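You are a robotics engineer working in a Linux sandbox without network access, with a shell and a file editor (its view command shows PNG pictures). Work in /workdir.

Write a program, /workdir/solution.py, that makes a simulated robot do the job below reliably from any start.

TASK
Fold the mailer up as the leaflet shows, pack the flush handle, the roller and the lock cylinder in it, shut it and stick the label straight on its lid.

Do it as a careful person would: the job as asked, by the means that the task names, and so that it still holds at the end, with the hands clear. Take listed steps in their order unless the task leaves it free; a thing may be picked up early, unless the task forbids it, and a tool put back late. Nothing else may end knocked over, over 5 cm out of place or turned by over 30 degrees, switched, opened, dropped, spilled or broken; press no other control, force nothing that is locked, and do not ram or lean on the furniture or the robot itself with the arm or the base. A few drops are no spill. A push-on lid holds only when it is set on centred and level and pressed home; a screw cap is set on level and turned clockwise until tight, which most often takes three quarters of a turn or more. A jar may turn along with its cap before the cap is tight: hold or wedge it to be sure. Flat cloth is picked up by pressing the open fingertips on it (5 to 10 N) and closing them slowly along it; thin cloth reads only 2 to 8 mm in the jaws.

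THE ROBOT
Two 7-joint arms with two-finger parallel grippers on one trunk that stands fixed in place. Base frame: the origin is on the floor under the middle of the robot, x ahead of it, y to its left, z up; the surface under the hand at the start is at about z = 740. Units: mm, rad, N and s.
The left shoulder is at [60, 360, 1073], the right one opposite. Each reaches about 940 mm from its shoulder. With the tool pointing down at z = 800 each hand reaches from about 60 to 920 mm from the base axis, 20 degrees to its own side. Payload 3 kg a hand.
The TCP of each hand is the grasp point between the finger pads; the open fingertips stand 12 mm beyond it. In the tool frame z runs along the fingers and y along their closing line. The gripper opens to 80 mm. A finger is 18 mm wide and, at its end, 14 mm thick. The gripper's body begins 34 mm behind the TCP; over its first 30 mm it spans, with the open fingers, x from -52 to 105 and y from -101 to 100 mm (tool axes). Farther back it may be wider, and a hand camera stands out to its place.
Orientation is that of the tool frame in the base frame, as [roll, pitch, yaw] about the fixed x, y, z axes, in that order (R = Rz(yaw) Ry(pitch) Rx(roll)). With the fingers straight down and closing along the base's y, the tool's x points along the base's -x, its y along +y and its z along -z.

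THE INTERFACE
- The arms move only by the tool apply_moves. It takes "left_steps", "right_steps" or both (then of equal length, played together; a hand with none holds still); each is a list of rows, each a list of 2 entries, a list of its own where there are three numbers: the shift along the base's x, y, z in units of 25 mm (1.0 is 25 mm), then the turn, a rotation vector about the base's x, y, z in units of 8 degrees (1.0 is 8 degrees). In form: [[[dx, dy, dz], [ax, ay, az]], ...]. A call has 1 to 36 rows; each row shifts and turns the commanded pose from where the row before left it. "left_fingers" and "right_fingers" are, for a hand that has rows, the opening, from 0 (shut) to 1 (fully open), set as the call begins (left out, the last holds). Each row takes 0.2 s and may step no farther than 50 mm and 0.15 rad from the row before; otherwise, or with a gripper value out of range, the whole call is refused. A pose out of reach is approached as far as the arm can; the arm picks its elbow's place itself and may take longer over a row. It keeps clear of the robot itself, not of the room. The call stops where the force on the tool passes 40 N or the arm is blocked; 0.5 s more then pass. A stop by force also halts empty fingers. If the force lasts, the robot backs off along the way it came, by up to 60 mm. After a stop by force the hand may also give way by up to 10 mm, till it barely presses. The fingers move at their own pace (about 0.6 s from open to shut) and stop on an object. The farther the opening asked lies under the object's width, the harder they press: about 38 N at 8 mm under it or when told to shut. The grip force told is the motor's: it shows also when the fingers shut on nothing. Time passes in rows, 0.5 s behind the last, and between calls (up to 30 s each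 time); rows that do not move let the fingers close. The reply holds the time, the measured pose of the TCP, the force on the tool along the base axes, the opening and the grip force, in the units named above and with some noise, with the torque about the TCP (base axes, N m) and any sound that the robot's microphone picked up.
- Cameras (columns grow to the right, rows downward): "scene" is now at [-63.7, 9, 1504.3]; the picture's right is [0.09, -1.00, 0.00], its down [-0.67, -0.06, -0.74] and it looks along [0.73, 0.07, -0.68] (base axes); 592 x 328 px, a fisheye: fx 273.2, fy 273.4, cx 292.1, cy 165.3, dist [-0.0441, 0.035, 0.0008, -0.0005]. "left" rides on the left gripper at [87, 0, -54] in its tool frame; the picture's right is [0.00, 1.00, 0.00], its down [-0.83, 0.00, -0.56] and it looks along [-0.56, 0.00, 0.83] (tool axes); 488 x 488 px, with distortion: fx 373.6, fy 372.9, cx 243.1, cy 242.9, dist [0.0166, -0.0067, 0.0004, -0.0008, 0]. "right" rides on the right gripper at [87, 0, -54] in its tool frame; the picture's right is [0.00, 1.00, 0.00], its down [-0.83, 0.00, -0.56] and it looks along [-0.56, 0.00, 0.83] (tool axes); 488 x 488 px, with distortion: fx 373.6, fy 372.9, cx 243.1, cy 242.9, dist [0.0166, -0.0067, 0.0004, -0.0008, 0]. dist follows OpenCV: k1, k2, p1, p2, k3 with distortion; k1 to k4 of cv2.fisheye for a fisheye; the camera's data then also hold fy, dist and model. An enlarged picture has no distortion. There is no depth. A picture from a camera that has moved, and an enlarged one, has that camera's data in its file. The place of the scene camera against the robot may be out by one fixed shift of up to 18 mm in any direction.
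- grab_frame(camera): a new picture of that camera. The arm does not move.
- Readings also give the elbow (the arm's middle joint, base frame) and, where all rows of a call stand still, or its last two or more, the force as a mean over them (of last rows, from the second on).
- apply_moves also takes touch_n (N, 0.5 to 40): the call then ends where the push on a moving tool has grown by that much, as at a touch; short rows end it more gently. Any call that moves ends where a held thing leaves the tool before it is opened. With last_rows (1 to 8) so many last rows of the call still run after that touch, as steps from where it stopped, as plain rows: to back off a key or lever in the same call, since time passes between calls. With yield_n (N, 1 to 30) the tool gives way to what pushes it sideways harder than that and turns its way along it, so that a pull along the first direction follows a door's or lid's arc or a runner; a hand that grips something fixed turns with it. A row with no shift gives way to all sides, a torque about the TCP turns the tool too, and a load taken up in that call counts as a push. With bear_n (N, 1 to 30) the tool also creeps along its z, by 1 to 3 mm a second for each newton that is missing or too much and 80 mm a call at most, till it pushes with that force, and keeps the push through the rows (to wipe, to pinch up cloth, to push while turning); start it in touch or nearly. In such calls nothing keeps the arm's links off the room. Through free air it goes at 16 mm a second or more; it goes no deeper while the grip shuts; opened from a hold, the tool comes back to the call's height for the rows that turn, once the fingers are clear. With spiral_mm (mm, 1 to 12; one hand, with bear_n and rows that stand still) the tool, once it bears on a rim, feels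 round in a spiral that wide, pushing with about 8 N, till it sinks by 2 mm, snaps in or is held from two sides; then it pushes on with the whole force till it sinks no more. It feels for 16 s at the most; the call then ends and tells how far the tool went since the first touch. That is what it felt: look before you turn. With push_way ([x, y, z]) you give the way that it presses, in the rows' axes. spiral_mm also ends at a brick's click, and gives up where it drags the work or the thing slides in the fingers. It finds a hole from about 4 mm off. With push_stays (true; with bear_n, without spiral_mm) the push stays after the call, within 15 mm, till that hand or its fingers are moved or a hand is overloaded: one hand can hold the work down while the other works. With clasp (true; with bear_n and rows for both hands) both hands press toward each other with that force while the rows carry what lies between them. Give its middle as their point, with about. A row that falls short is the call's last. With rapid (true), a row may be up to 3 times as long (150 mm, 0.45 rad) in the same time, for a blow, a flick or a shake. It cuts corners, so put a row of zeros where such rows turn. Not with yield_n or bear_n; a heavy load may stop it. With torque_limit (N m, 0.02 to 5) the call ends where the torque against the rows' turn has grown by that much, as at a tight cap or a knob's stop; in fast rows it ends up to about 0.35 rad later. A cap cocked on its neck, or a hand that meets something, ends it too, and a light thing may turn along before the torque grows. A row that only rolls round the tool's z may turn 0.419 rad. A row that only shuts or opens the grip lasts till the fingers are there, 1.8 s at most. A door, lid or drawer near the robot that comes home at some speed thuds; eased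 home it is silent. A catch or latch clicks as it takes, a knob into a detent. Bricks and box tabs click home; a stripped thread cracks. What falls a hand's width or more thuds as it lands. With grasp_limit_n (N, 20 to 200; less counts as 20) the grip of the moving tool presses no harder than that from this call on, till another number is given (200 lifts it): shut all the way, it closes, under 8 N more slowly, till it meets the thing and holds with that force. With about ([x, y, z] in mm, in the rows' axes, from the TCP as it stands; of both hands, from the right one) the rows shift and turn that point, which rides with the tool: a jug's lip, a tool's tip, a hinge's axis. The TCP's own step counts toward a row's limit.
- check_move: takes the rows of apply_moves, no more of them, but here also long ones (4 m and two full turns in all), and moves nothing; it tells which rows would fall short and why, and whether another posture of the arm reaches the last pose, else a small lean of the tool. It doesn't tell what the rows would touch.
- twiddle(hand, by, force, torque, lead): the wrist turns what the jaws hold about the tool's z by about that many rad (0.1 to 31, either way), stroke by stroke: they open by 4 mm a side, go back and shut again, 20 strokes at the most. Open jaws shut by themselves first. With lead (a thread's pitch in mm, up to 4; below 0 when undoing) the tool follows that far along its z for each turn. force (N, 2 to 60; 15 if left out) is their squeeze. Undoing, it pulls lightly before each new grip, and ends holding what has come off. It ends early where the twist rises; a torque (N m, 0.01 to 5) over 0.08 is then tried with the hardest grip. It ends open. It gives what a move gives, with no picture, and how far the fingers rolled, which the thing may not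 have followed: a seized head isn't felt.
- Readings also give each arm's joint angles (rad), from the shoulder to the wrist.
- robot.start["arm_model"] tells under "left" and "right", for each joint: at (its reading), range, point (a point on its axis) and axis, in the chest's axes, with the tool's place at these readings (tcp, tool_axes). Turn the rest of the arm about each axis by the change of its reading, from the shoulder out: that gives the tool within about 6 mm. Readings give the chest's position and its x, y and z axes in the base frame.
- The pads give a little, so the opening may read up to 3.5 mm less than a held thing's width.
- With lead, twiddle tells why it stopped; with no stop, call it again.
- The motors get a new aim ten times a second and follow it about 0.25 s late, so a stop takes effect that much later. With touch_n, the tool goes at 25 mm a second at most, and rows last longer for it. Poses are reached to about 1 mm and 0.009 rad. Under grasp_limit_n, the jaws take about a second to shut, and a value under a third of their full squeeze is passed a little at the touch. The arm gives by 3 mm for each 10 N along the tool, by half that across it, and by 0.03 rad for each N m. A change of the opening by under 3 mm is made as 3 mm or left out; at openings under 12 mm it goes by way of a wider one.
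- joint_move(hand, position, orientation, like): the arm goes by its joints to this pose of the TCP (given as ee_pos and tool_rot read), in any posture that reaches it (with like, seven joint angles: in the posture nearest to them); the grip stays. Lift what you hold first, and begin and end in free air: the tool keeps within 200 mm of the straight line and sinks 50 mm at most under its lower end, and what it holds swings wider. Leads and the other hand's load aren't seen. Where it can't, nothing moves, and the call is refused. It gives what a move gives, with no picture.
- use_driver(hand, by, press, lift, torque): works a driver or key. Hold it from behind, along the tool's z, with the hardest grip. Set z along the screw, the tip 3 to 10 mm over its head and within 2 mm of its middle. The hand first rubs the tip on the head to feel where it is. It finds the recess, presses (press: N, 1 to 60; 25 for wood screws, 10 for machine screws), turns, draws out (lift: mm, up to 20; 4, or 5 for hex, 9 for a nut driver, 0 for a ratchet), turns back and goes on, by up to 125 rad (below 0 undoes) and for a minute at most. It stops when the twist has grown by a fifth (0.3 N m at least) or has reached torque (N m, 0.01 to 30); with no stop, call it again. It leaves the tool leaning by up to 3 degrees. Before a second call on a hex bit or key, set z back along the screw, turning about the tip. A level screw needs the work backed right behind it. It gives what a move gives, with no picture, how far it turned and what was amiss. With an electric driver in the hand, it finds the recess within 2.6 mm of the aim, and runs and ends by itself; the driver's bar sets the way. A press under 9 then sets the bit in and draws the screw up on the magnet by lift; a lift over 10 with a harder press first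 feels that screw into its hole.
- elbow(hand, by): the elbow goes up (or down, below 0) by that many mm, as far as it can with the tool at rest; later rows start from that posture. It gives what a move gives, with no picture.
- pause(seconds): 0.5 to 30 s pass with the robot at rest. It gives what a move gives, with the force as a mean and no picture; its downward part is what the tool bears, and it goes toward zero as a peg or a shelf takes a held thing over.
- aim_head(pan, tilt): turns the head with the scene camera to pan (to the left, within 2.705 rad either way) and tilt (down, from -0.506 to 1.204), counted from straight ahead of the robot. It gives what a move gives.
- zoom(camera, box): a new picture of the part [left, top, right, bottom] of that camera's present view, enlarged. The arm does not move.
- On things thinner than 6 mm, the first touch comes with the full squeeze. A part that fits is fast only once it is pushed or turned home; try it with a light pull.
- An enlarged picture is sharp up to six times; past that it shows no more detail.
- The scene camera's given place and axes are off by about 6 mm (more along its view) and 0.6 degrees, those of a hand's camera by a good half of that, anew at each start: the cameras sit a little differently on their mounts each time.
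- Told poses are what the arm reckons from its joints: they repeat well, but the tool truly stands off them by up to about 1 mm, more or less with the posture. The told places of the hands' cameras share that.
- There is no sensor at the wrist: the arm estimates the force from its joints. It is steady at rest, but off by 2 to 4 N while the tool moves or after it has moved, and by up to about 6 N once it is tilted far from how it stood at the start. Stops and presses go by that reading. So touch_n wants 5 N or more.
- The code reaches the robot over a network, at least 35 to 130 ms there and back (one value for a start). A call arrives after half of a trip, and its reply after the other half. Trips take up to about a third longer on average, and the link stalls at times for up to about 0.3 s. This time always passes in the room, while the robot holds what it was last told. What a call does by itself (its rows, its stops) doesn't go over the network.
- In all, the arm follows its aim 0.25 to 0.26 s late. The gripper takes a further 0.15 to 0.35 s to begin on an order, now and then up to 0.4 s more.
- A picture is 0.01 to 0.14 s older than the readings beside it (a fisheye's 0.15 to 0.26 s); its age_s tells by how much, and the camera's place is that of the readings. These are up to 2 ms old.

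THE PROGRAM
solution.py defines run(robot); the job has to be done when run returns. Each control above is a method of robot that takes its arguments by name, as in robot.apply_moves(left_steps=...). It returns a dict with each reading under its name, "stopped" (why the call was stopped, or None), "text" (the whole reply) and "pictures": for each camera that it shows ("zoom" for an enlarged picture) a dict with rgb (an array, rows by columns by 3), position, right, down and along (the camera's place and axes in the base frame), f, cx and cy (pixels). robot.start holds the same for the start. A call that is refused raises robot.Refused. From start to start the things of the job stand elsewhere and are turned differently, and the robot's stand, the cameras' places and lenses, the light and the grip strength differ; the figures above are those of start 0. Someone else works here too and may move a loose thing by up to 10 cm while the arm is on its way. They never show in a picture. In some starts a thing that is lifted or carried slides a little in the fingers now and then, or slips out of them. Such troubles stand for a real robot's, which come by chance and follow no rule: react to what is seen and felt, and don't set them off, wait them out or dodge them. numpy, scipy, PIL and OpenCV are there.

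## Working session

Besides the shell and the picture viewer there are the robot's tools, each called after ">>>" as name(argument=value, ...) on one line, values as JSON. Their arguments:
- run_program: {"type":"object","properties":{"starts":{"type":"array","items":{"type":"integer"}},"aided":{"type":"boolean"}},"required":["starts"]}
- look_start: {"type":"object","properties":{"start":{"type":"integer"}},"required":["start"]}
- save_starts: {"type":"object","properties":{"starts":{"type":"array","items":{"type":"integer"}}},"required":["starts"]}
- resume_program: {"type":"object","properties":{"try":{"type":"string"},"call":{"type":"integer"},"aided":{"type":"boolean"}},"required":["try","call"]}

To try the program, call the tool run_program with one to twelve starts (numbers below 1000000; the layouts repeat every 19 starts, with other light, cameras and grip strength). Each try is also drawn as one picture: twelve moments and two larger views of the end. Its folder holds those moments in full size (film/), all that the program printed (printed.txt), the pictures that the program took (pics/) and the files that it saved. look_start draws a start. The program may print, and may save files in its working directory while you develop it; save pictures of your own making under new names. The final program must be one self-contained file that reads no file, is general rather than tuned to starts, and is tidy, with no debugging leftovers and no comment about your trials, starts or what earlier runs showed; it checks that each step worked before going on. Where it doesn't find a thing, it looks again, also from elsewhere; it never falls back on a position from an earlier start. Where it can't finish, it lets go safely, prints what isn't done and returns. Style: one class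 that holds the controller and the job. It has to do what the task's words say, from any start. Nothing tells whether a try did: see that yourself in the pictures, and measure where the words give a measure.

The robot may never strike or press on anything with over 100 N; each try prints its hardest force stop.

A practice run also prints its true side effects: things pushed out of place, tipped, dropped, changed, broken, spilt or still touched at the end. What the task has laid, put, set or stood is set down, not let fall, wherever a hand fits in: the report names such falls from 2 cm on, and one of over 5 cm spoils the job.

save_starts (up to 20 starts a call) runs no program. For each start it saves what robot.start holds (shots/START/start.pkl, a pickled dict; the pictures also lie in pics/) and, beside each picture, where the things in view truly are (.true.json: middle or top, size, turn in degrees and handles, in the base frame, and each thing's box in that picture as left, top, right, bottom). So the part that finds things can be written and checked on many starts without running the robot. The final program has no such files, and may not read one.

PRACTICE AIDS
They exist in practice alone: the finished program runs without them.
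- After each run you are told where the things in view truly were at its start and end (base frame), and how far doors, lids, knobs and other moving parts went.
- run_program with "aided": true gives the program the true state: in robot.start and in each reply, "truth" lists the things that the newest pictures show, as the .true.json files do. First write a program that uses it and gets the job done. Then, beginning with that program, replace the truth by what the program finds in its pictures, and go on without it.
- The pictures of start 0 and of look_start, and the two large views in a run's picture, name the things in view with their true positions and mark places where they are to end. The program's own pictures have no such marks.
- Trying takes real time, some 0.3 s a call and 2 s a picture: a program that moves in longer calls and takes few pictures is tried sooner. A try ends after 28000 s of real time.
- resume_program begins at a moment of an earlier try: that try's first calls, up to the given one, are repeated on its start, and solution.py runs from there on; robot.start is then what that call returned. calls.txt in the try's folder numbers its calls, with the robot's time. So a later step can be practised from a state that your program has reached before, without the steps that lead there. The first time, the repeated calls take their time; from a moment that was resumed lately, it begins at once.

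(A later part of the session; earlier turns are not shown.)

```bash
cd /workdir; ls; wc -l solution.py src/*; cat exp.py
```

```text
b1.py
b2.py
b3.py
b4.py
b5.py
b6.py
b7.py
b8.py
b9.py
build.py
crop.py
dev.py
ed.py
edges.json
exp.py
ik.py
lg.sh
lib0.py
lib1.py
lk.py
mock.py
model.py
mont.py
ms.sh
o1.txt
o2.txt
off.py
opt1.py
pics
runs
shots
solution.py
src
src_v1
src_v2
start0
t.py
t1.py
t2.py
t3.py
t4.py
t5.py
t6.py
t7.py
v
  2137 solution.py
   300 src/a_geom.py
   271 src/b_ctl.py
   270 src/c_see.py
   152 src/d_things.py
   368 src/e_open.py
   284 src/f_fold.py
   310 src/g_finish.py
   177 src/z_dev.py
  4269 total
```

>>> run_program(starts=[19,20,21,22,23,24,26,28,29,31,32,34], aided=true)

```text
start 19: the program ran to its end; ended at 1212 s after 649 calls; force stops 6, the hardest at 57 N; side effects: none; picture: runs/091_start19/film.png
truly, at the start (base frame, mm): mailer middle [426.0, -71.0, 741.0], turned -112.0 degrees; flush handle middle [552.0, 188.0, 748.0], turned 176.0 degrees; mailer inside top [429.0, -72.0, 743.0], turned -112.0 degrees; roller middle [304.0, 232.0, 748.0], turned -121.0 degrees; lock cylinder middle [402.0, 248.0, 747.0], turned -85.0 degrees; label middle [359.0, -407.0, 815.0], turned -96.0 degrees; mailer tuck flap middle [659.0, -163.0, 741.0], turned to -0.0 degrees (shut 90.0, open 0.0); mailer lid middle [584.0, -134.0, 741.0], turned to -0.0 degrees (shut 90.0, open 0.0); mailer left inner wall middle [500.0, 118.0, 741.0], turned to 0.0 degrees (shut 90.0, open 0.0); mailer right lid wing middle [541.0, -244.0, 741.0], turned to 0.0 degrees (shut 90.0, open 0.0); mailer left wall top middle [488.0, 88.0, 741.0], turned to 0.0 degrees (shut 90.0, open 0.0); leaflet middle [804.0, 3.0, 873.0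], turned -88.0 degrees; mailer left outer wall middle [476.0, 57.0, 741.0], turned to 0.0 degrees (shut 90.0, open 0.0); mailer left front ear middle [394.0, 81.0, 741.0], turned to -0.0 degrees (shut 90.0, open 0.0); mailer back wall middle [506.0, -103.0, 741.0], turned to -0.0 degrees (shut 90.0, open 0.0); mailer left lid wing middle [628.0, -24.0, 741.0], turned to 0.0 degrees (shut 90.0, open 0.0)
truly, at the end (base frame, mm): mailer middle [402.0, -26.0, 741.0], turned -90.0 degrees; flush handle middle [417.0, 12.0, 751.0], turned 91.0 degrees; mailer inside top [406.0, -26.0, 743.0], turned -90.0 degrees; roller middle [402.0, -83.0, 751.0], turned -180.0 degrees; lock cylinder middle [376.0, -4.0, 750.0], turned -89.0 degrees; label middle [359.0, -407.0, 815.0], turned -96.0 degrees; label feeder middle [397.0, -411.0, 777.0], turned -96.0 degrees; folded blue work t-shirt middle [458.0, 580.0, 769.0], turned -89.0 degrees; folded blue work t-shirt middle [453.0, 582.0, 749.0], turned -91.0 degrees; louvre slat middle [461.0, -645.0, 764.0], turned -90.0 degrees; louvre slat middle [431.0, -645.0, 764.0], turned -90.0 degrees; louvre slat middle [401.0, -645.0, 764.0], turned -90.0 degrees; white keeper strip middle [521.0, -640.0, 746.0], turned -1.0 degrees; louvre slat middle [371.0, -645.0, 764.0], turned -90.0 degrees; white keeper strip middle [573.0, -640.0, 746.0], turned 1.0 degrees; mailer right lid wing middle [429.0, -123.0, 853.0], turned to 88.5 degrees (shut 90.0, open 0.0)
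truly, parts that move: mailer tuck flap turns from 90 (shut) to 0 (open) degrees: -0 at the start, -0 to 124.6 on the way, 86.2 at the end; mailer lid turns from 90 (shut) to 0 (open) degrees: -0 at the start, -89.2 to 27.4 on the way, 9.8 at the end; mailer left inner wall turns from 90 (shut) to 0 (open) degrees: 0 at the start, 0 to 154.3 on the way, 85.5 at the end; mailer right lid wing turns from 90 (shut) to 0 (open) degrees: 0 at the start, 0 to 149.7 on the way, 88.5 at the end; mailer left wall top turns from 90 (shut) to 0 (open) degrees: 0 at the start, 0 to 94.9 on the way, 94.9 at the end; mailer left outer wall turns from 90 (shut) to 0 (open) degrees: 0 at the start, -1.1 to 90.5 on the way, 89.6 at the end; mailer left front ear turns from 90 (shut) to 0 (open) degrees: -0 at the start, -96.6 to 137.5 on the way, 89.5 at the end; mailer back wall turns from 90 (shut) to 0 (open) degrees: -0 at the start, -0.3 to 91.1 on the way, 90.8 at the end
Trouble in making room: the roller could not be taken
Trouble in making room: a hand fell short of its way
Trouble in shutting the lid: stopped in row 29 (right hand): the force on the tool passed its limit at 56 N (t
Trouble in shutting the lid: stopped in row 22 (right hand): the force on the tool passed its limit at 47 N (t
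Trouble in shutting the lid: stopped in row 21 (right hand): the force on the tool passed its limit at 52 N (t
Trouble in shutting the lid: stopped in row 21 (right hand): the force on the tool passed its limit at 57 N (t
Not done: shutting the lid, sticking the label on, pressing the label down

start 20: the program ran to its end; ended at 1163 s after 537 calls; force stops 4, the hardest at 56 N; side effects: none; picture: runs/091_start20/film.png
truly, at the start (base frame, mm): mailer middle [396.0, -66.0, 741.0], turned -52.0 degrees; flush handle middle [277.0, 243.0, 748.0], turned 56.0 degrees; mailer inside top [399.0, -64.0, 743.0], turned -52.0 degrees; roller middle [629.0, 297.0, 748.0], turned -54.0 degrees; lock cylinder middle [359.0, 152.0, 747.0], turned -101.0 degrees; label middle [480.0, -371.0, 815.0], turned -82.0 degrees; leaflet middle [783.0, 31.0, 873.0], turned -90.0 degrees; mailer tuck flap middle [595.0, 87.0, 741.0], turned to -0.0 degrees (shut 90.0, open 0.0); mailer right back ear middle [542.0, -117.0, 741.0], turned to 0.0 degrees (shut 90.0, open 0.0); mailer right inner wall middle [520.0, -227.0, 741.0], turned to 0.0 degrees (shut 90.0, open 0.0); mailer right wall top middle [501.0, -201.0, 741.0], turned to 0.0 degrees (shut 90.0, open 0.0); mailer right lid wing middle [604.0, -55.0, 741.0], turned to 0.0 degrees (shut 90.0, open 0.0); mailer right outer wall middle [480.0, -175.0, 741.0], turned to -0.0 degrees (shut 90.0, open 0.0); label feeder middle [518.0, -366.0, 777.0], turned -82.0 degrees; mailer left lid wing middle [459.0, 132.0, 741.0], turned to 0.0 degrees (shut 90.0, open 0.0); mailer lid middle [531.0, 38.0, 741.0], turned to -0.0 degrees (shut 90.0, open 0.0)
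truly, at the end (base frame, mm): mailer middle [403.0, 25.0, 741.0], turned -99.0 degrees; flush handle middle [417.0, 61.0, 751.0], turned 80.0 degrees; mailer inside top [407.0, 25.0, 743.0], turned -99.0 degrees; roller middle [400.0, -37.0, 751.0], turned -9.0 degrees; lock cylinder middle [375.0, 52.0, 750.0], turned -100.0 degrees; label middle [480.0, -371.0, 815.0], turned -82.0 degrees; label feeder middle [518.0, -366.0, 777.0], turned -82.0 degrees; folded blue work t-shirt middle [458.0, 580.0, 769.0], turned -89.0 degrees; folded blue work t-shirt middle [453.0, 582.0, 749.0], turned -91.0 degrees; louvre slat middle [461.0, -645.0, 764.0], turned -90.0 degrees; louvre slat middle [431.0, -645.0, 764.0], turned -90.0 degrees; mailer left lid wing middle [445.0, 117.0, 853.0], turned to 89.4 degrees (shut 90.0, open 0.0); louvre slat middle [401.0, -645.0, 764.0], turned -90.0 degrees; white keeper strip middle [521.0, -640.0, 746.0], turned -1.0 degrees; louvre slat middle [371.0, -645.0, 764.0], turned -90.0 degrees; white keeper strip middle [573.0, -640.0, 746.0], turned 1.0 degrees
truly, parts that move: mailer tuck flap turns from 90 (shut) to 0 (open) degrees: -0 at the start, -0.1 to 121.9 on the way, 81.8 at the end; mailer right back ear turns from 90 (shut) to 0 (open) degrees: 0 at the start, 0 to 146.8 on the way, 89.5 at the end; mailer right inner wall turns from 90 (shut) to 0 (open) degrees: 0 at the start, 0 to 154.3 on the way, 93.7 at the end; mailer right wall top turns from 90 (shut) to 0 (open) degrees: 0 at the start, 0 to 94.9 on the way, 94.9 at the end; mailer right lid wing turns from 90 (shut) to 0 (open) degrees: 0 at the start, 0 to 150.7 on the way, 79.3 at the end; mailer right outer wall turns from 90 (shut) to 0 (open) degrees: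 -0 at the start, -1.9 to 90.5 on the way, 89.5 at the end; mailer left lid wing turns from 90 (shut) to 0 (open) degrees: 0 at the start, -8.5 to 150.5 on the way, 89.4 at the end; mailer lid turns from 90 (shut) to 0 (open) degrees: -0 at the start, -89.4 to 28 on the way, 11.4 at the end
Trouble in shutting the lid: stopped in row 29 (left hand): the force on the tool passed its limit at 56 N (th
Trouble in shutting the lid: stopped in row 21 (left hand): the force on the tool passed its limit at 40 N (th
Trouble in shutting the lid: stopped in row 21 (left hand): the force on the tool passed its limit at 50 N (th
Trouble in shutting the lid: stopped in row 21 (left hand): the force on the tool passed its limit at 52 N (th
Not done: shutting the lid, sticking the label on, pressing the label down

start 21: the program ran to its end; ended at 1135 s after 553 calls; force stops 4, the hardest at 60 N; side effects: none; picture: runs/091_start21/film.png
truly, at the start (base frame, mm): mailer middle [442.0, -182.0, 741.0], turned -80.0 degrees; flush handle middle [578.0, 88.0, 748.0], turned -88.0 degrees; mailer inside top [445.0, -181.0, 743.0], turned -80.0 degrees; roller middle [395.0, 200.0, 748.0], turned -30.0 degrees; lock cylinder middle [509.0, 224.0, 747.0], turned -69.0 degrees; label middle [644.0, -455.0, 815.0], turned -88.0 degrees; mailer left lid wing middle [590.0, -36.0, 741.0], turned to 0.0 degrees (shut 90.0, open 0.0); mailer left back ear middle [503.0, -40.0, 741.0], turned to 0.0 degrees (shut 90.0, open 0.0); mailer left inner wall middle [407.0, 18.0, 741.0], turned to 0.0 degrees (shut 90.0, open 0.0); mailer left wall top middle [413.0, -14.0, 741.0], turned to 0.0 degrees (shut 90.0, open 0.0); mailer left outer wall middle [418.0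, -46.0, 741.0], turned to 0.0 degrees (shut 90.0, open 0.0); mailer back wall middle [526.0, -168.0, 741.0], turned to -0.0 degrees (shut 90.0, open 0.0); mailer right outer wall middle [465.0, -318.0, 741.0], turned to 0.0 degrees (shut 90.0, open 0.0); mailer right back ear middle [547.0, -296.0, 741.0], turned to 0.0 degrees (shut 90.0, open 0.0); mailer front wall middle [357.0, -197.0, 741.0], turned to 0.0 degrees (shut 90.0, open 0.0); mailer right wall top middle [470.0, -350.0, 741.0], turned to 0.0 degrees (shut 90.0, open 0.0)
truly, at the end (base frame, mm): mailer middle [432.0, -30.0, 741.0], turned -91.0 degrees; flush handle middle [450.0, 6.0, 751.0], turned -90.0 degrees; mailer inside top [436.0, -30.0, 743.0], turned -91.0 degrees; roller middle [435.0, -95.0, 751.0], turned 1.0 degrees; lock cylinder middle [410.0, -11.0, 750.0], turned -89.0 degrees; label middle [644.0, -455.0, 815.0], turned -88.0 degrees; folded blue work t-shirt middle [558.0, 480.0, 769.0], turned -89.0 degrees; folded blue work t-shirt middle [553.0, 482.0, 749.0], turned -91.0 degrees; label feeder middle [682.0, -454.0, 777.0], turned -88.0 degrees; mailer right lid wing middle [461.0, -128.0, 854.0], turned to 88.4 degrees (shut 90.0, open 0.0); mailer right wall top middle [431.0, -135.0, 801.0], turned to 85.0 degrees (shut 90.0, open 0.0); mailer left lid wing middle [464.0, 72.0, 854.0], turned to 75.5 degrees (shut 90.0, open 0.0); mailer right outer wall middle [431.0, -138.0, 771.0], turned to 89.5 degrees (shut 90.0, open 0.0); mailer right inner wall middle [431.0, -131.0, 772.0], turned to 94.2 degrees (shut 90.0, open 0.0); mailer right front ear middle [399.0, -134.0, 770.0], turned to 89.5 degrees (shut 90.0, open 0.0); mailer left wall top middle [434.0, 76.0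, 800.0], turned to 93.6 degrees (shut 90.0, open 0.0)
truly, parts that move: mailer left lid wing turns from 90 (shut) to 0 (open) degrees: 0 at the start, -7 to 153.7 on the way, 75.5 at the end; mailer left back ear turns from 90 (shut) to 0 (open) degrees: 0 at the start, 0 to 144.9 on the way, 89.5 at the end; mailer left inner wall turns from 90 (shut) to 0 (open) degrees: 0 at the start, 0 to 154.3 on the way, 85.6 at the end; mailer left wall top turns from 90 (shut) to 0 (open) degrees: 0 at the start, 0 to 93.7 on the way, 93.6 at the end; mailer left outer wall turns from 90 (shut) to 0 (open) degrees: 0 at the start, -1.2 to 90.5 on the way, 89.5 at the end; mailer back wall turns from 90 (shut) to 0 (open) degrees: -0 at the start, -0.1 to 91.1 on the way, 90.8 at the end; mailer right outer wall turns from 90 (shut) to 0 (open) degrees: 0 at the start, -4.2 to 90.4 on the way, 89.5 at the end; mailer right back ear turns from 90 (shut) to 0 (open) degrees: 0 at the start, 0 to 147.6 on the way, 89.5 at the end
Trouble in standing the front wall upright: not folded far enough: front
Trouble in shutting the lid: stopped in row 29 (right hand): the force on the tool passed its limit at 54 N (t
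Trouble in shutting the lid: stopped in row 21 (right hand): the force on the tool passed its limit at 54 N (t
Trouble in shutting the lid: stopped in row 22 (right hand): the force on the tool passed its limit at 58 N (t
Trouble in shutting the lid: stopped in row 22 (right hand): the force on the tool passed its limit at 60 N (t
Not done: shutting the lid, sticking the label on, pressing the label down

start 22: the program ran to its end; ended at 1210 s after 572 calls; force stops 4, the hardest at 58 N; side effects: none; picture: runs/091_start22/film.png
truly, at the start (base frame, mm): mailer middle [476.0, -72.0, 741.0], turned 133.0 degrees; flush handle middle [442.0, 304.0, 748.0], turned -145.0 degrees; mailer inside top [473.0, -75.0, 743.0], turned 133.0 degrees; roller middle [336.0, 264.0, 748.0], turned 96.0 degrees; lock cylinder middle [551.0, 307.0, 747.0], turned -66.0 degrees; label middle [354.0, -407.0, 815.0], turned -86.0 degrees; mailer left outer wall middle [570.0, -174.0, 741.0], turned to -0.0 degrees (shut 90.0, open 0.0); mailer left wall top middle [592.0, -198.0, 741.0], turned to 0.0 degrees (shut 90.0, open 0.0); mailer left back ear middle [502.0, -225.0, 741.0], turned to 0.0 degrees (shut 90.0, open 0.0); mailer left inner wall middle [614.0, -221.0, 741.0], turned to 0.0 degrees (shut 90.0, open 0.0); mailer left front ear middle [626.0, -110.0, 741.0], turned to -0.0 degrees (shut 90.0, open 0.0); mailer back wall middle [413.0, -131.0, 741.0], turned to -0.0 degrees (shut 90.0, open 0.0); mailer front wall middle [539.0, -14.0, 741.0], turned to 0.0 degrees (shut 90.0, open 0.0); mailer left lid wing middle [431.0, -276.0, 741.0], turned to 0.0 degrees (shut 90.0, open 0.0); mailer lid middle [351.0, -188.0, 741.0], turned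 to -0.0 degrees (shut 90.0, open 0.0); label feeder middle [392.0, -405.0, 777.0], turned -86.0 degrees
truly, at the end (base frame, mm): mailer middle [438.0, -16.0, 741.0], turned -95.0 degrees; flush handle middle [472.0, 14.0, 751.0], turned 87.0 degrees; mailer inside top [442.0, -16.0, 743.0], turned -95.0 degrees; roller middle [428.0, -71.0, 751.0], turned 177.0 degrees; lock cylinder middle [428.0, 5.0, 750.0], turned -92.0 degrees; label middle [354.0, -407.0, 815.0], turned -86.0 degrees; label feeder middle [392.0, -405.0, 777.0], turned -86.0 degrees; folded blue work t-shirt middle [508.0, 580.0, 769.0], turned -89.0 degrees; folded blue work t-shirt middle [503.0, 582.0, 749.0], turned -91.0 degrees; louvre slat middle [481.0, -645.0, 764.0], turned -90.0 degrees; louvre slat middle [451.0, -645.0, 764.0], turned -90.0 degrees; louvre slat middle [511.0, -645.0, 764.0], turned -90.0 degrees; louvre slat middle [421.0, -645.0, 764.0], turned -90.0 degrees; louvre slat middle [391.0, -645.0, 764.0], turned -90.0 degrees; mailer right lid wing middle [456.0, -115.0, 853.0], turned to 89.5 degrees (shut 90.0, open 0.0); white keeper strip middle [571.0, -640.0, 746.0], turned -1.0 degrees
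truly, parts that move: mailer left outer wall turns from 90 (shut) to 0 (open) degrees: -0 at the start, -0.9 to 90.5 on the way, 89.6 at the end; mailer left wall top turns from 90 (shut) to 0 (open) degrees: 0 at the start, 0 to 94.9 on the way, 94.9 at the end; mailer left back ear turns from 90 (shut) to 0 (open) degrees: 0 at the start, 0 to 145 on the way, 89.5 at the end; mailer left inner wall turns from 90 (shut) to 0 (open) degrees: 0 at the start, 0 to 154.3 on the way, 85.5 at the end; mailer left front ear turns from 90 (shut) to 0 (open) degrees: -0 at the start, -97 to 137.5 on the way, 89.5 at the end; mailer back wall turns from 90 (shut) to 0 (open) degrees: -0 at the start, -0.1 to 91.1 on the way, 90.8 at the end; mailer front wall turns from 90 (shut) to 0 (open) degrees: 0 at the start, 0 to 139.8 on the way, 90 at the end; mailer left lid wing turns from 90 (shut) to 0 (open) degrees: 0 at the start, -6.6 to 151.3 on the way, 74.5 at the end
Trouble in standing the front wall upright: not folded far enough: front
Trouble in shutting the lid: stopped in row 30 (right hand): the force on the tool passed its limit at 48 N (t
Trouble in shutting the lid: stopped in row 21 (right hand): the force on the tool passed its limit at 52 N (t
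Trouble in shutting the lid: stopped in row 21 (right hand): the force on the tool passed its limit at 58 N (t
Trouble in shutting the lid: stopped in row 21 (right hand): the force on the tool passed its limit at 57 N (t
Not done: shutting the lid, sticking the label on, pressing the label down

start 23: the program ran to its end; ended at 915 s after 437 calls; force stops 5, the hardest at 40 N; side effects: none; picture: runs/091_start23/film.png
truly, at the start (base frame, mm): mailer middle [330.0, -131.0, 741.0], turned -94.0 degrees; flush handle middle [569.0, 73.0, 748.0], turned -69.0 degrees; mailer inside top [334.0, -132.0, 743.0], turned -94.0 degrees; roller middle [312.0, 189.0, 748.0], turned 89.0 degrees; lock cylinder middle [479.0, 169.0, 747.0], turned -104.0 degrees; label middle [499.0, -429.0, 815.0], turned -59.0 degrees; label feeder middle [532.0, -409.0, 777.0], turned -59.0 degrees; mailer left lid wing middle [509.0, -26.0, 741.0], turned to 0.0 degrees (shut 90.0, open 0.0); mailer left back ear middle [424.0, -8.0, 741.0], turned to 0.0 degrees (shut 90.0, open 0.0); mailer right lid wing middle [492.0, -262.0, 741.0], turned to 0.0 degrees (shut 90.0, open 0.0); mailer left inner wall middle [345.0, 71.0, 741.0], turned to 0.0 degrees (shut 90.0, open 0.0); mailer left wall top middle [342.0, 39.0, 741.0], turned to 0.0 degrees (shut 90.0, open 0.0); mailer tuck flap middle [581.0, -150.0, 741.0], turned to -0.0 degrees (shut 90.0, open 0.0); mailer left outer wall middle [340.0, 6.0, 741.0], turned to 0.0 degrees (shut 90.0, open 0.0); mailer lid middle [500.0, -144.0, 741.0], turned to -0.0 degrees (shut 90.0, open 0.0); mailer right back ear middle [405.0, -267.0, 741.0], turned to 0.0 degrees (shut 90.0, open 0.0)
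truly, at the end (base frame, mm): mailer middle [440.0, -28.0, 741.0], turned -95.0 degrees; flush handle middle [703.0, 186.0, 748.0], turned -60.0 degrees; mailer inside top [444.0, -28.0, 743.0], turned -95.0 degrees; roller middle [327.0, 198.0, 748.0], turned 31.0 degrees; lock cylinder middle [783.0, 215.0, 747.0], turned -90.0 degrees; label middle [499.0, -428.0, 815.0], turned -59.0 degrees; label feeder middle [532.0, -409.0, 777.0], turned -59.0 degrees; folded blue work t-shirt middle [458.0, 480.0, 769.0], turned -89.0 degrees; folded blue work t-shirt middle [453.0, 482.0, 749.0], turned -91.0 degrees; mailer right lid wing middle [532.0, -154.0, 834.0], turned to 0.4 degrees (shut 90.0, open 0.0); mailer right wall top middle [432.0, -133.0, 801.0], turned to 83.6 degrees (shut 90.0, open 0.0); mailer right back ear middle [463.0, -135.0, 770.0], turned to 89.5 degrees (shut 90.0, open 0.0); mailer right outer wall middle [431.0, -136.0, 771.0], turned to 89.6 degrees (shut 90.0, open 0.0); mailer left lid wing middle [536.0, 62.0, 851.0], turned to 89.4 degrees (shut 90.0, open 0.0); mailer right inner wall middle [432.0, -129.0, 772.0], turned to 95.6 degrees (shut 90.0, open 0.0); mailer left wall top middle [449.0, 77.0, 801.0], turned to 86.7 degrees (shut 90.0, open 0.0)
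truly, parts that move: mailer left lid wing turns from 90 (shut) to 0 (open) degrees: 0 at the start, -7.5 to 150.3 on the way, 89.4 at the end; mailer left back ear turns from 90 (shut) to 0 (open) degrees: 0 at the start, 0 to 145.4 on the way, 89.5 at the end; mailer right lid wing turns from 90 (shut) to 0 (open) degrees: 0 at the start, 0 to 0.6 on the way, 0.4 at the end; mailer left inner wall turns from 90 (shut) to 0 (open) degrees: 0 at the start, 0 to 154.3 on the way, 92.6 at the end; mailer left wall top turns from 90 (shut) to 0 (open) degrees: 0 at the start, 0 to 88.5 on the way, 86.7 at the end; mailer tuck flap turns from 90 (shut) to 0 (open) degrees: -0 at the start, -2.1 to 114.4 on the way, 67.2 at the end; mailer left outer wall turns from 90 (shut) to 0 (open) degrees: 0 at the start, -0.6 to 90.5 on the way, 89.5 at the end; mailer lid turns from 90 (shut) to 0 (open) degrees: -0 at the start, -89.1 to 0.1 on the way, -53.1 at the end
Trouble in folding the right wing: stopped in row 3 (right hand): the force on the tool passed its limit at 40
Trouble in folding the right wing: stopped in row 3 (right hand): the force on the tool passed its limit at 40
Trouble in folding the right wing: stopped in row 4 (right hand): the force on the tool passed its limit at 40
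Trouble in folding the right wing: stopped in row 5 (right hand): the force on the tool passed its limit at 40
Not done: folding the right wing, packing the flush handle, packing the roller, packing the lock cylinder, rai

start 24: the program ran to its end; ended at 1114 s after 544 calls; force stops 7, the hardest at 53 N; side effects: none; picture: runs/091_start24/film.png
truly, at the start (base frame, mm): mailer middle [345.0, -52.0, 741.0], turned -109.0 degrees; flush handle middle [593.0, 179.0, 748.0], turned -5.0 degrees; mailer inside top [349.0, -54.0, 743.0], turned -109.0 degrees; roller middle [427.0, 229.0, 748.0], turned -27.0 degrees; lock cylinder middle [317.0, 222.0, 747.0], turned -117.0 degrees; label middle [473.0, -422.0, 815.0], turned -61.0 degrees; mailer left inner wall middle [412.0, 139.0, 741.0], turned to 0.0 degrees (shut 90.0, open 0.0); label feeder middle [506.0, -404.0, 777.0], turned -61.0 degrees; mailer tuck flap middle [583.0, -135.0, 741.0], turned to -0.0 degrees (shut 90.0, open 0.0); mailer left wall top middle [401.0, 109.0, 741.0], turned to 0.0 degrees (shut 90.0, open 0.0); mailer right lid wing middle [468.0, -221.0, 741.0], turned to 0.0 degrees (shut 90.0, open 0.0); mailer left back ear middle [468.0, 42.0, 741.0], turned to 0.0 degrees (shut 90.0, open 0.0); mailer lid middle [506.0, -108.0, 741.0], turned to -0.0 degrees (shut 90.0, open 0.0); mailer left outer wall middle [390.0, 78.0, 741.0], turned to 0.0 degrees (shut 90.0, open 0.0); folded blue work t-shirt middle [458.0, 580.0, 769.0], turned -89.0 degrees; leaflet middle [832.0, 63.0, 873.0], turned -87.0 degrees
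truly, at the end (base frame, mm): mailer middle [441.0, -2.0, 741.0], turned -90.0 degrees; flush handle middle [453.0, 33.0, 751.0], turned -89.0 degrees; mailer inside top [445.0, -2.0, 743.0], turned -90.0 degrees; roller middle [435.0, -70.0, 751.0], turned 0.0 degrees; lock cylinder middle [414.0, 18.0, 750.0], turned -89.0 degrees; label middle [473.0, -422.0, 815.0], turned -61.0 degrees; label feeder middle [506.0, -404.0, 777.0], turned -61.0 degrees; folded blue work t-shirt middle [458.0, 580.0, 769.0], turned -89.0 degrees; folded blue work t-shirt middle [453.0, 582.0, 749.0], turned -91.0 degrees; louvre slat middle [461.0, -645.0, 764.0], turned -90.0 degrees; mailer left lid wing middle [471.0, 101.0, 854.0], turned to 73.3 degrees (shut 90.0, open 0.0); louvre slat middle [431.0, -645.0, 764.0], turned -90.0 degrees; mailer right lid wing middle [472.0, -99.0, 854.0], turned to 89.3 degrees (shut 90.0, open 0.0); louvre slat middle [401.0, -645.0, 764.0], turned -90.0 degrees; white keeper strip middle [521.0, -640.0, 746.0], turned -1.0 degrees; louvre slat middle [371.0, -645.0, 764.0], turned -90.0 degrees
truly, parts that move: mailer left inner wall turns from 90 (shut) to 0 (open) degrees: 0 at the start, 0 to 154.3 on the way, 85.5 at the end; mailer tuck flap turns from 90 (shut) to 0 (open) degrees: -0 at the start, -0 to 122.9 on the way, 87.5 at the end; mailer left wall top turns from 90 (shut) to 0 (open) degrees: 0 at the start, 0 to 94.9 on the way, 94.9 at the end; mailer right lid wing turns from 90 (shut) to 0 (open) degrees: 0 at the start, 0 to 150.8 on the way, 89.3 at the end; mailer left back ear turns from 90 (shut) to 0 (open) degrees: 0 at the start, 0 to 145 on the way, 89.5 at the end; mailer lid turns from 90 (shut) to 0 (open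) degrees: -0 at the start, -88.5 to 27.7 on the way, 9.2 at the end; mailer left outer wall turns from 90 (shut) to 0 (open) degrees: 0 at the start, -1.3 to 90.5 on the way, 89.6 at the end; mailer left lid wing turns from 90 (shut) to 0 (open) degrees: 0 at the start, -5.4 to 152.1 on the way, 73.3 at the end
Trouble in shutting the lid: stopped in row 29 (right hand): the force on the tool passed its limit at 49 N (t
Trouble in shutting the lid: stopped in row 21 (right hand): the force on the tool passed its limit at 52 N (t
Trouble in shutting the lid: stopped in row 21 (right hand): the force on the tool passed its limit at 50 N (t
Trouble in shutting the lid: stopped in row 22 (right hand): the force on the tool passed its limit at 53 N (t
Not done: shutting the lid, sticking the label on, pressing the label down

start 26: the program ran to its end; ended at 1163 s after 576 calls; force stops 4, the hardest at 50 N; side effects: none; picture: runs/091_start26/film.png
truly, at the start (base frame, mm): mailer middle [569.0, 110.0, 741.0], turned 162.0 degrees; flush handle middle [752.0, 292.0, 748.0], turned -169.0 degrees; mailer inside top [568.0, 106.0, 743.0], turned 162.0 degrees; roller middle [483.0, 333.0, 748.0], turned -113.0 degrees; lock cylinder middle [568.0, 284.0, 747.0], turned -60.0 degrees; label middle [602.0, -318.0, 815.0], turned -97.0 degrees; mailer right front ear middle [472.0, 231.0, 741.0], turned to -0.0 degrees (shut 90.0, open 0.0); mailer tuck flap middle [490.0, -129.0, 741.0], turned to -0.0 degrees (shut 90.0, open 0.0); mailer front wall middle [596.0, 191.0, 741.0], turned to 0.0 degrees (shut 90.0, open 0.0); mailer lid middle [516.0, -52.0, 741.0], turned to -0.0 degrees (shut 90.0, open 0.0); mailer left lid wing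 middle [628.0, -90.0, 741.0], turned to 0.0 degrees (shut 90.0, open 0.0); mailer right outer wall middle [438.0, 153.0, 741.0], turned to -0.0 degrees (shut 90.0, open 0.0); mailer right wall top middle [407.0, 163.0, 741.0], turned to -0.0 degrees (shut 90.0, open 0.0); mailer right inner wall middle [376.0, 173.0, 741.0], turned to -0.0 degrees (shut 90.0, open 0.0); folded blue work t-shirt middle [608.0, 630.0, 769.0], turned -89.0 degrees; label feeder middle [640.0, -322.0, 777.0], turned -97.0 degrees
truly, at the end (base frame, mm): mailer middle [496.0, 102.0, 741.0], turned -80.0 degrees; label middle [499.0, 85.0, 800.0], turned -80.0 degrees; folded blue work t-shirt middle [608.0, 630.0, 769.0], turned -89.0 degrees; label feeder middle [640.0, -322.0, 777.0], turned -97.0 degrees; folded blue work t-shirt middle [603.0, 632.0, 749.0], turned -91.0 degrees; louvre slat middle [491.0, -595.0, 764.0], turned -90.0 degrees; louvre slat middle [461.0, -595.0, 764.0], turned -90.0 degrees; louvre slat middle [521.0, -595.0, 764.0], turned -90.0 degrees; louvre slat middle [431.0, -595.0, 764.0], turned -90.0 degrees; louvre slat middle [551.0, -595.0, 764.0], turned -90.0 degrees; louvre slat middle [581.0, -595.0, 764.0], turned -90.0 degrees; louvre slat middle [611.0, -595.0, 764.0], turned -90.0 degrees; mailer left wall top middle [478.0, 206.0, 801.0], turned to 85.8 degrees (shut 90.0, open 0.0); white keeper strip middle [671.0, -590.0, 746.0], turned -1.0 degrees; mailer left outer wall middle [477.0, 209.0, 771.0], turned to 89.5 degrees (shut 90.0, open 0.0); mailer left inner wall middle [479.0, 202.0, 772.0], turned to 93.4 degrees (shut 90.0, open 0.0)
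truly, parts that move: mailer right front ear turns from 90 (shut) to 0 (open) degrees: -0 at the start, -96.2 to 137.5 on the way, 89.5 at the end; mailer tuck flap turns from 90 (shut) to 0 (open) degrees: -0 at the start, -1.6 to 114.3 on the way, 88.1 at the end; mailer front wall turns from 90 (shut) to 0 (open) degrees: 0 at the start, 0 to 141.5 on the way, 89.5 at the end; mailer lid turns from 90 (shut) to 0 (open) degrees: -0 at the start, -90.3 to 91.5 on the way, 91.5 at the end; mailer left lid wing turns from 90 (shut) to 0 (open) degrees: 0 at the start, -8.1 to 151.2 on the way, 89.8 at the end; mailer right outer wall turns from 90 (shut) to 0 (open) degrees: -0 at the start, -1.2 to 90.4 on the way, 89.5 at the end; mailer right wall top turns from 90 (shut) to 0 (open) degrees: -0 at the start, -0 to 93.5 on the way, 93.1 at the end; mailer right inner wall turns from 90 (shut) to 0 (open) degrees: -0 at the start, -0 to 154.3 on the way, 86.2 at the end
Trouble in shutting the lid: stopped in row 30 (left hand): the force on the tool passed its limit at 50 N (th

start 28: the program ran to its end; ended at 1500 s after 768 calls; force stops 5, the hardest at 59 N; side effects: none; picture: runs/091_start28/film.png
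truly, at the start (base frame, mm): mailer middle [395.0, -151.0, 741.0], turned -77.0 degrees; flush handle middle [588.0, 89.0, 748.0], turned 38.0 degrees; mailer inside top [399.0, -150.0, 743.0], turned -77.0 degrees; roller middle [361.0, 120.0, 748.0], turned 20.0 degrees; lock cylinder middle [462.0, 160.0, 747.0], turned -110.0 degrees; label middle [399.0, -534.0, 815.0], turned -117.0 degrees; mailer right lid wing middle [588.0, -228.0, 741.0], turned to 0.0 degrees (shut 90.0, open 0.0); mailer right back ear middle [506.0, -258.0, 741.0], turned to 0.0 degrees (shut 90.0, open 0.0); leaflet middle [806.0, -213.0, 873.0], turned -87.0 degrees; mailer right inner wall middle [440.0, -349.0, 741.0], turned to 0.0 degrees (shut 90.0, open 0.0); mailer right wall top middle [433.0, -317.0, 741.0], turned to 0.0 degrees (shut 90.0, open 0.0); mailer right outer wall middle [426.0, -285.0, 741.0], turned to -0.0 degrees (shut 90.0, open 0.0); mailer left lid wing middle [535.0, 3.0, 741.0], turned to 0.0 degrees (shut 90.0, open 0.0); mailer lid middle [561.0, -113.0, 741.0], turned to -0.0 degrees (shut 90.0, open 0.0); mailer left back ear middle [448.0, -5.0, 741.0], turned to 0.0 degrees (shut 90.0, open 0.0); label feeder middle [433.0, -551.0, 777.0], turned -117.0 degrees
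truly, at the end (base frame, mm): mailer middle [385.0, -51.0, 741.0], turned -92.0 degrees; flush handle middle [414.0, -16.0, 751.0], turned -91.0 degrees; mailer inside top [389.0, -51.0, 743.0], turned -92.0 degrees; roller middle [386.0, -107.0, 751.0], turned 179.0 degrees; lock cylinder middle [372.0, -30.0, 750.0], turned -92.0 degrees; label middle [399.0, -534.0, 815.0], turned -117.0 degrees; folded blue work t-shirt middle [458.0, 430.0, 769.0], turned -89.0 degrees; label feeder middle [433.0, -551.0, 777.0], turned -117.0 degrees; folded blue work t-shirt middle [453.0, 432.0, 749.0], turned -91.0 degrees; mailer right lid wing middle [408.0, -149.0, 853.0], turned to 90.0 degrees (shut 90.0, open 0.0); mailer right wall top middle [381.0, -156.0, 801.0], turned to 79.0 degrees (shut 90.0, open 0.0); mailer right outer wall middle [381.0, -160.0, 771.0], turned to 89.6 degrees (shut 90.0, open 0.0); mailer left lid wing middle [416.0, 51.0, 853.0], turned to 73.3 degrees (shut 90.0, open 0.0); mailer right inner wall middle [381.0, -152.0, 773.0], turned to 100.2 degrees (shut 90.0, open 0.0); mailer right front ear middle [350.0, -155.0, 770.0], turned to 89.5 degrees (shut 90.0, open 0.0); mailer left wall top middle [388.0, 54.0, 800.0], turned to 94.9 degrees (shut 90.0, open 0.0)
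truly, parts that move: mailer right lid wing turns from 90 (shut) to 0 (open) degrees: 0 at the start, 0 to 151.7 on the way, 90 at the end; mailer right back ear turns from 90 (shut) to 0 (open) degrees: 0 at the start, 0 to 147.2 on the way, 89.5 at the end; mailer right inner wall turns from 90 (shut) to 0 (open) degrees: 0 at the start, 0 to 154.3 on the way, 100.2 at the end; mailer right wall top turns from 90 (shut) to 0 (open) degrees: 0 at the start, 0 to 81.2 on the way, 79 at the end; mailer right outer wall turns from 90 (shut) to 0 (open) degrees: -0 at the start, -8 to 90.5 on the way, 89.6 at the end; mailer left lid wing turns from 90 (shut) to 0 (open) degrees: 0 at the start, -7.1 to 151.9 on the way, 73.3 at the end; mailer lid turns from 90 (shut) to 0 (open) degrees: -0 at the start, -89.6 to 27.5 on the way, 8.9 at the end; mailer left back ear turns from 90 (shut) to 0 (open) degrees: 0 at the start, 0 to 145.6 on the way, 89.5 at the end
Trouble in creasing the right inner wall: not folded far enough: right inner
Trouble in packing the roller: the roller could not be taken
Trouble in packing the roller: the roller could not be taken
Trouble in shutting the lid: stopped in row 29 (right hand): the force on the tool passed its limit at 47 N (t
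Trouble in shutting the lid: stopped in row 21 (right hand): the force on the tool passed its limit at 47 N (t
Trouble in shutting the lid: stopped in row 21 (right hand): the force on the tool passed its limit at 59 N (t
Trouble in shutting the lid: stopped in row 21 (right hand): the force on the tool passed its limit at 50 N (t
Not done: shutting the lid, sticking the label on, pressing the label down

start 29: the program ran to its end; ended at 216 s after 185 calls; force stops 0; side effects: none; picture: runs/091_start29/film.png
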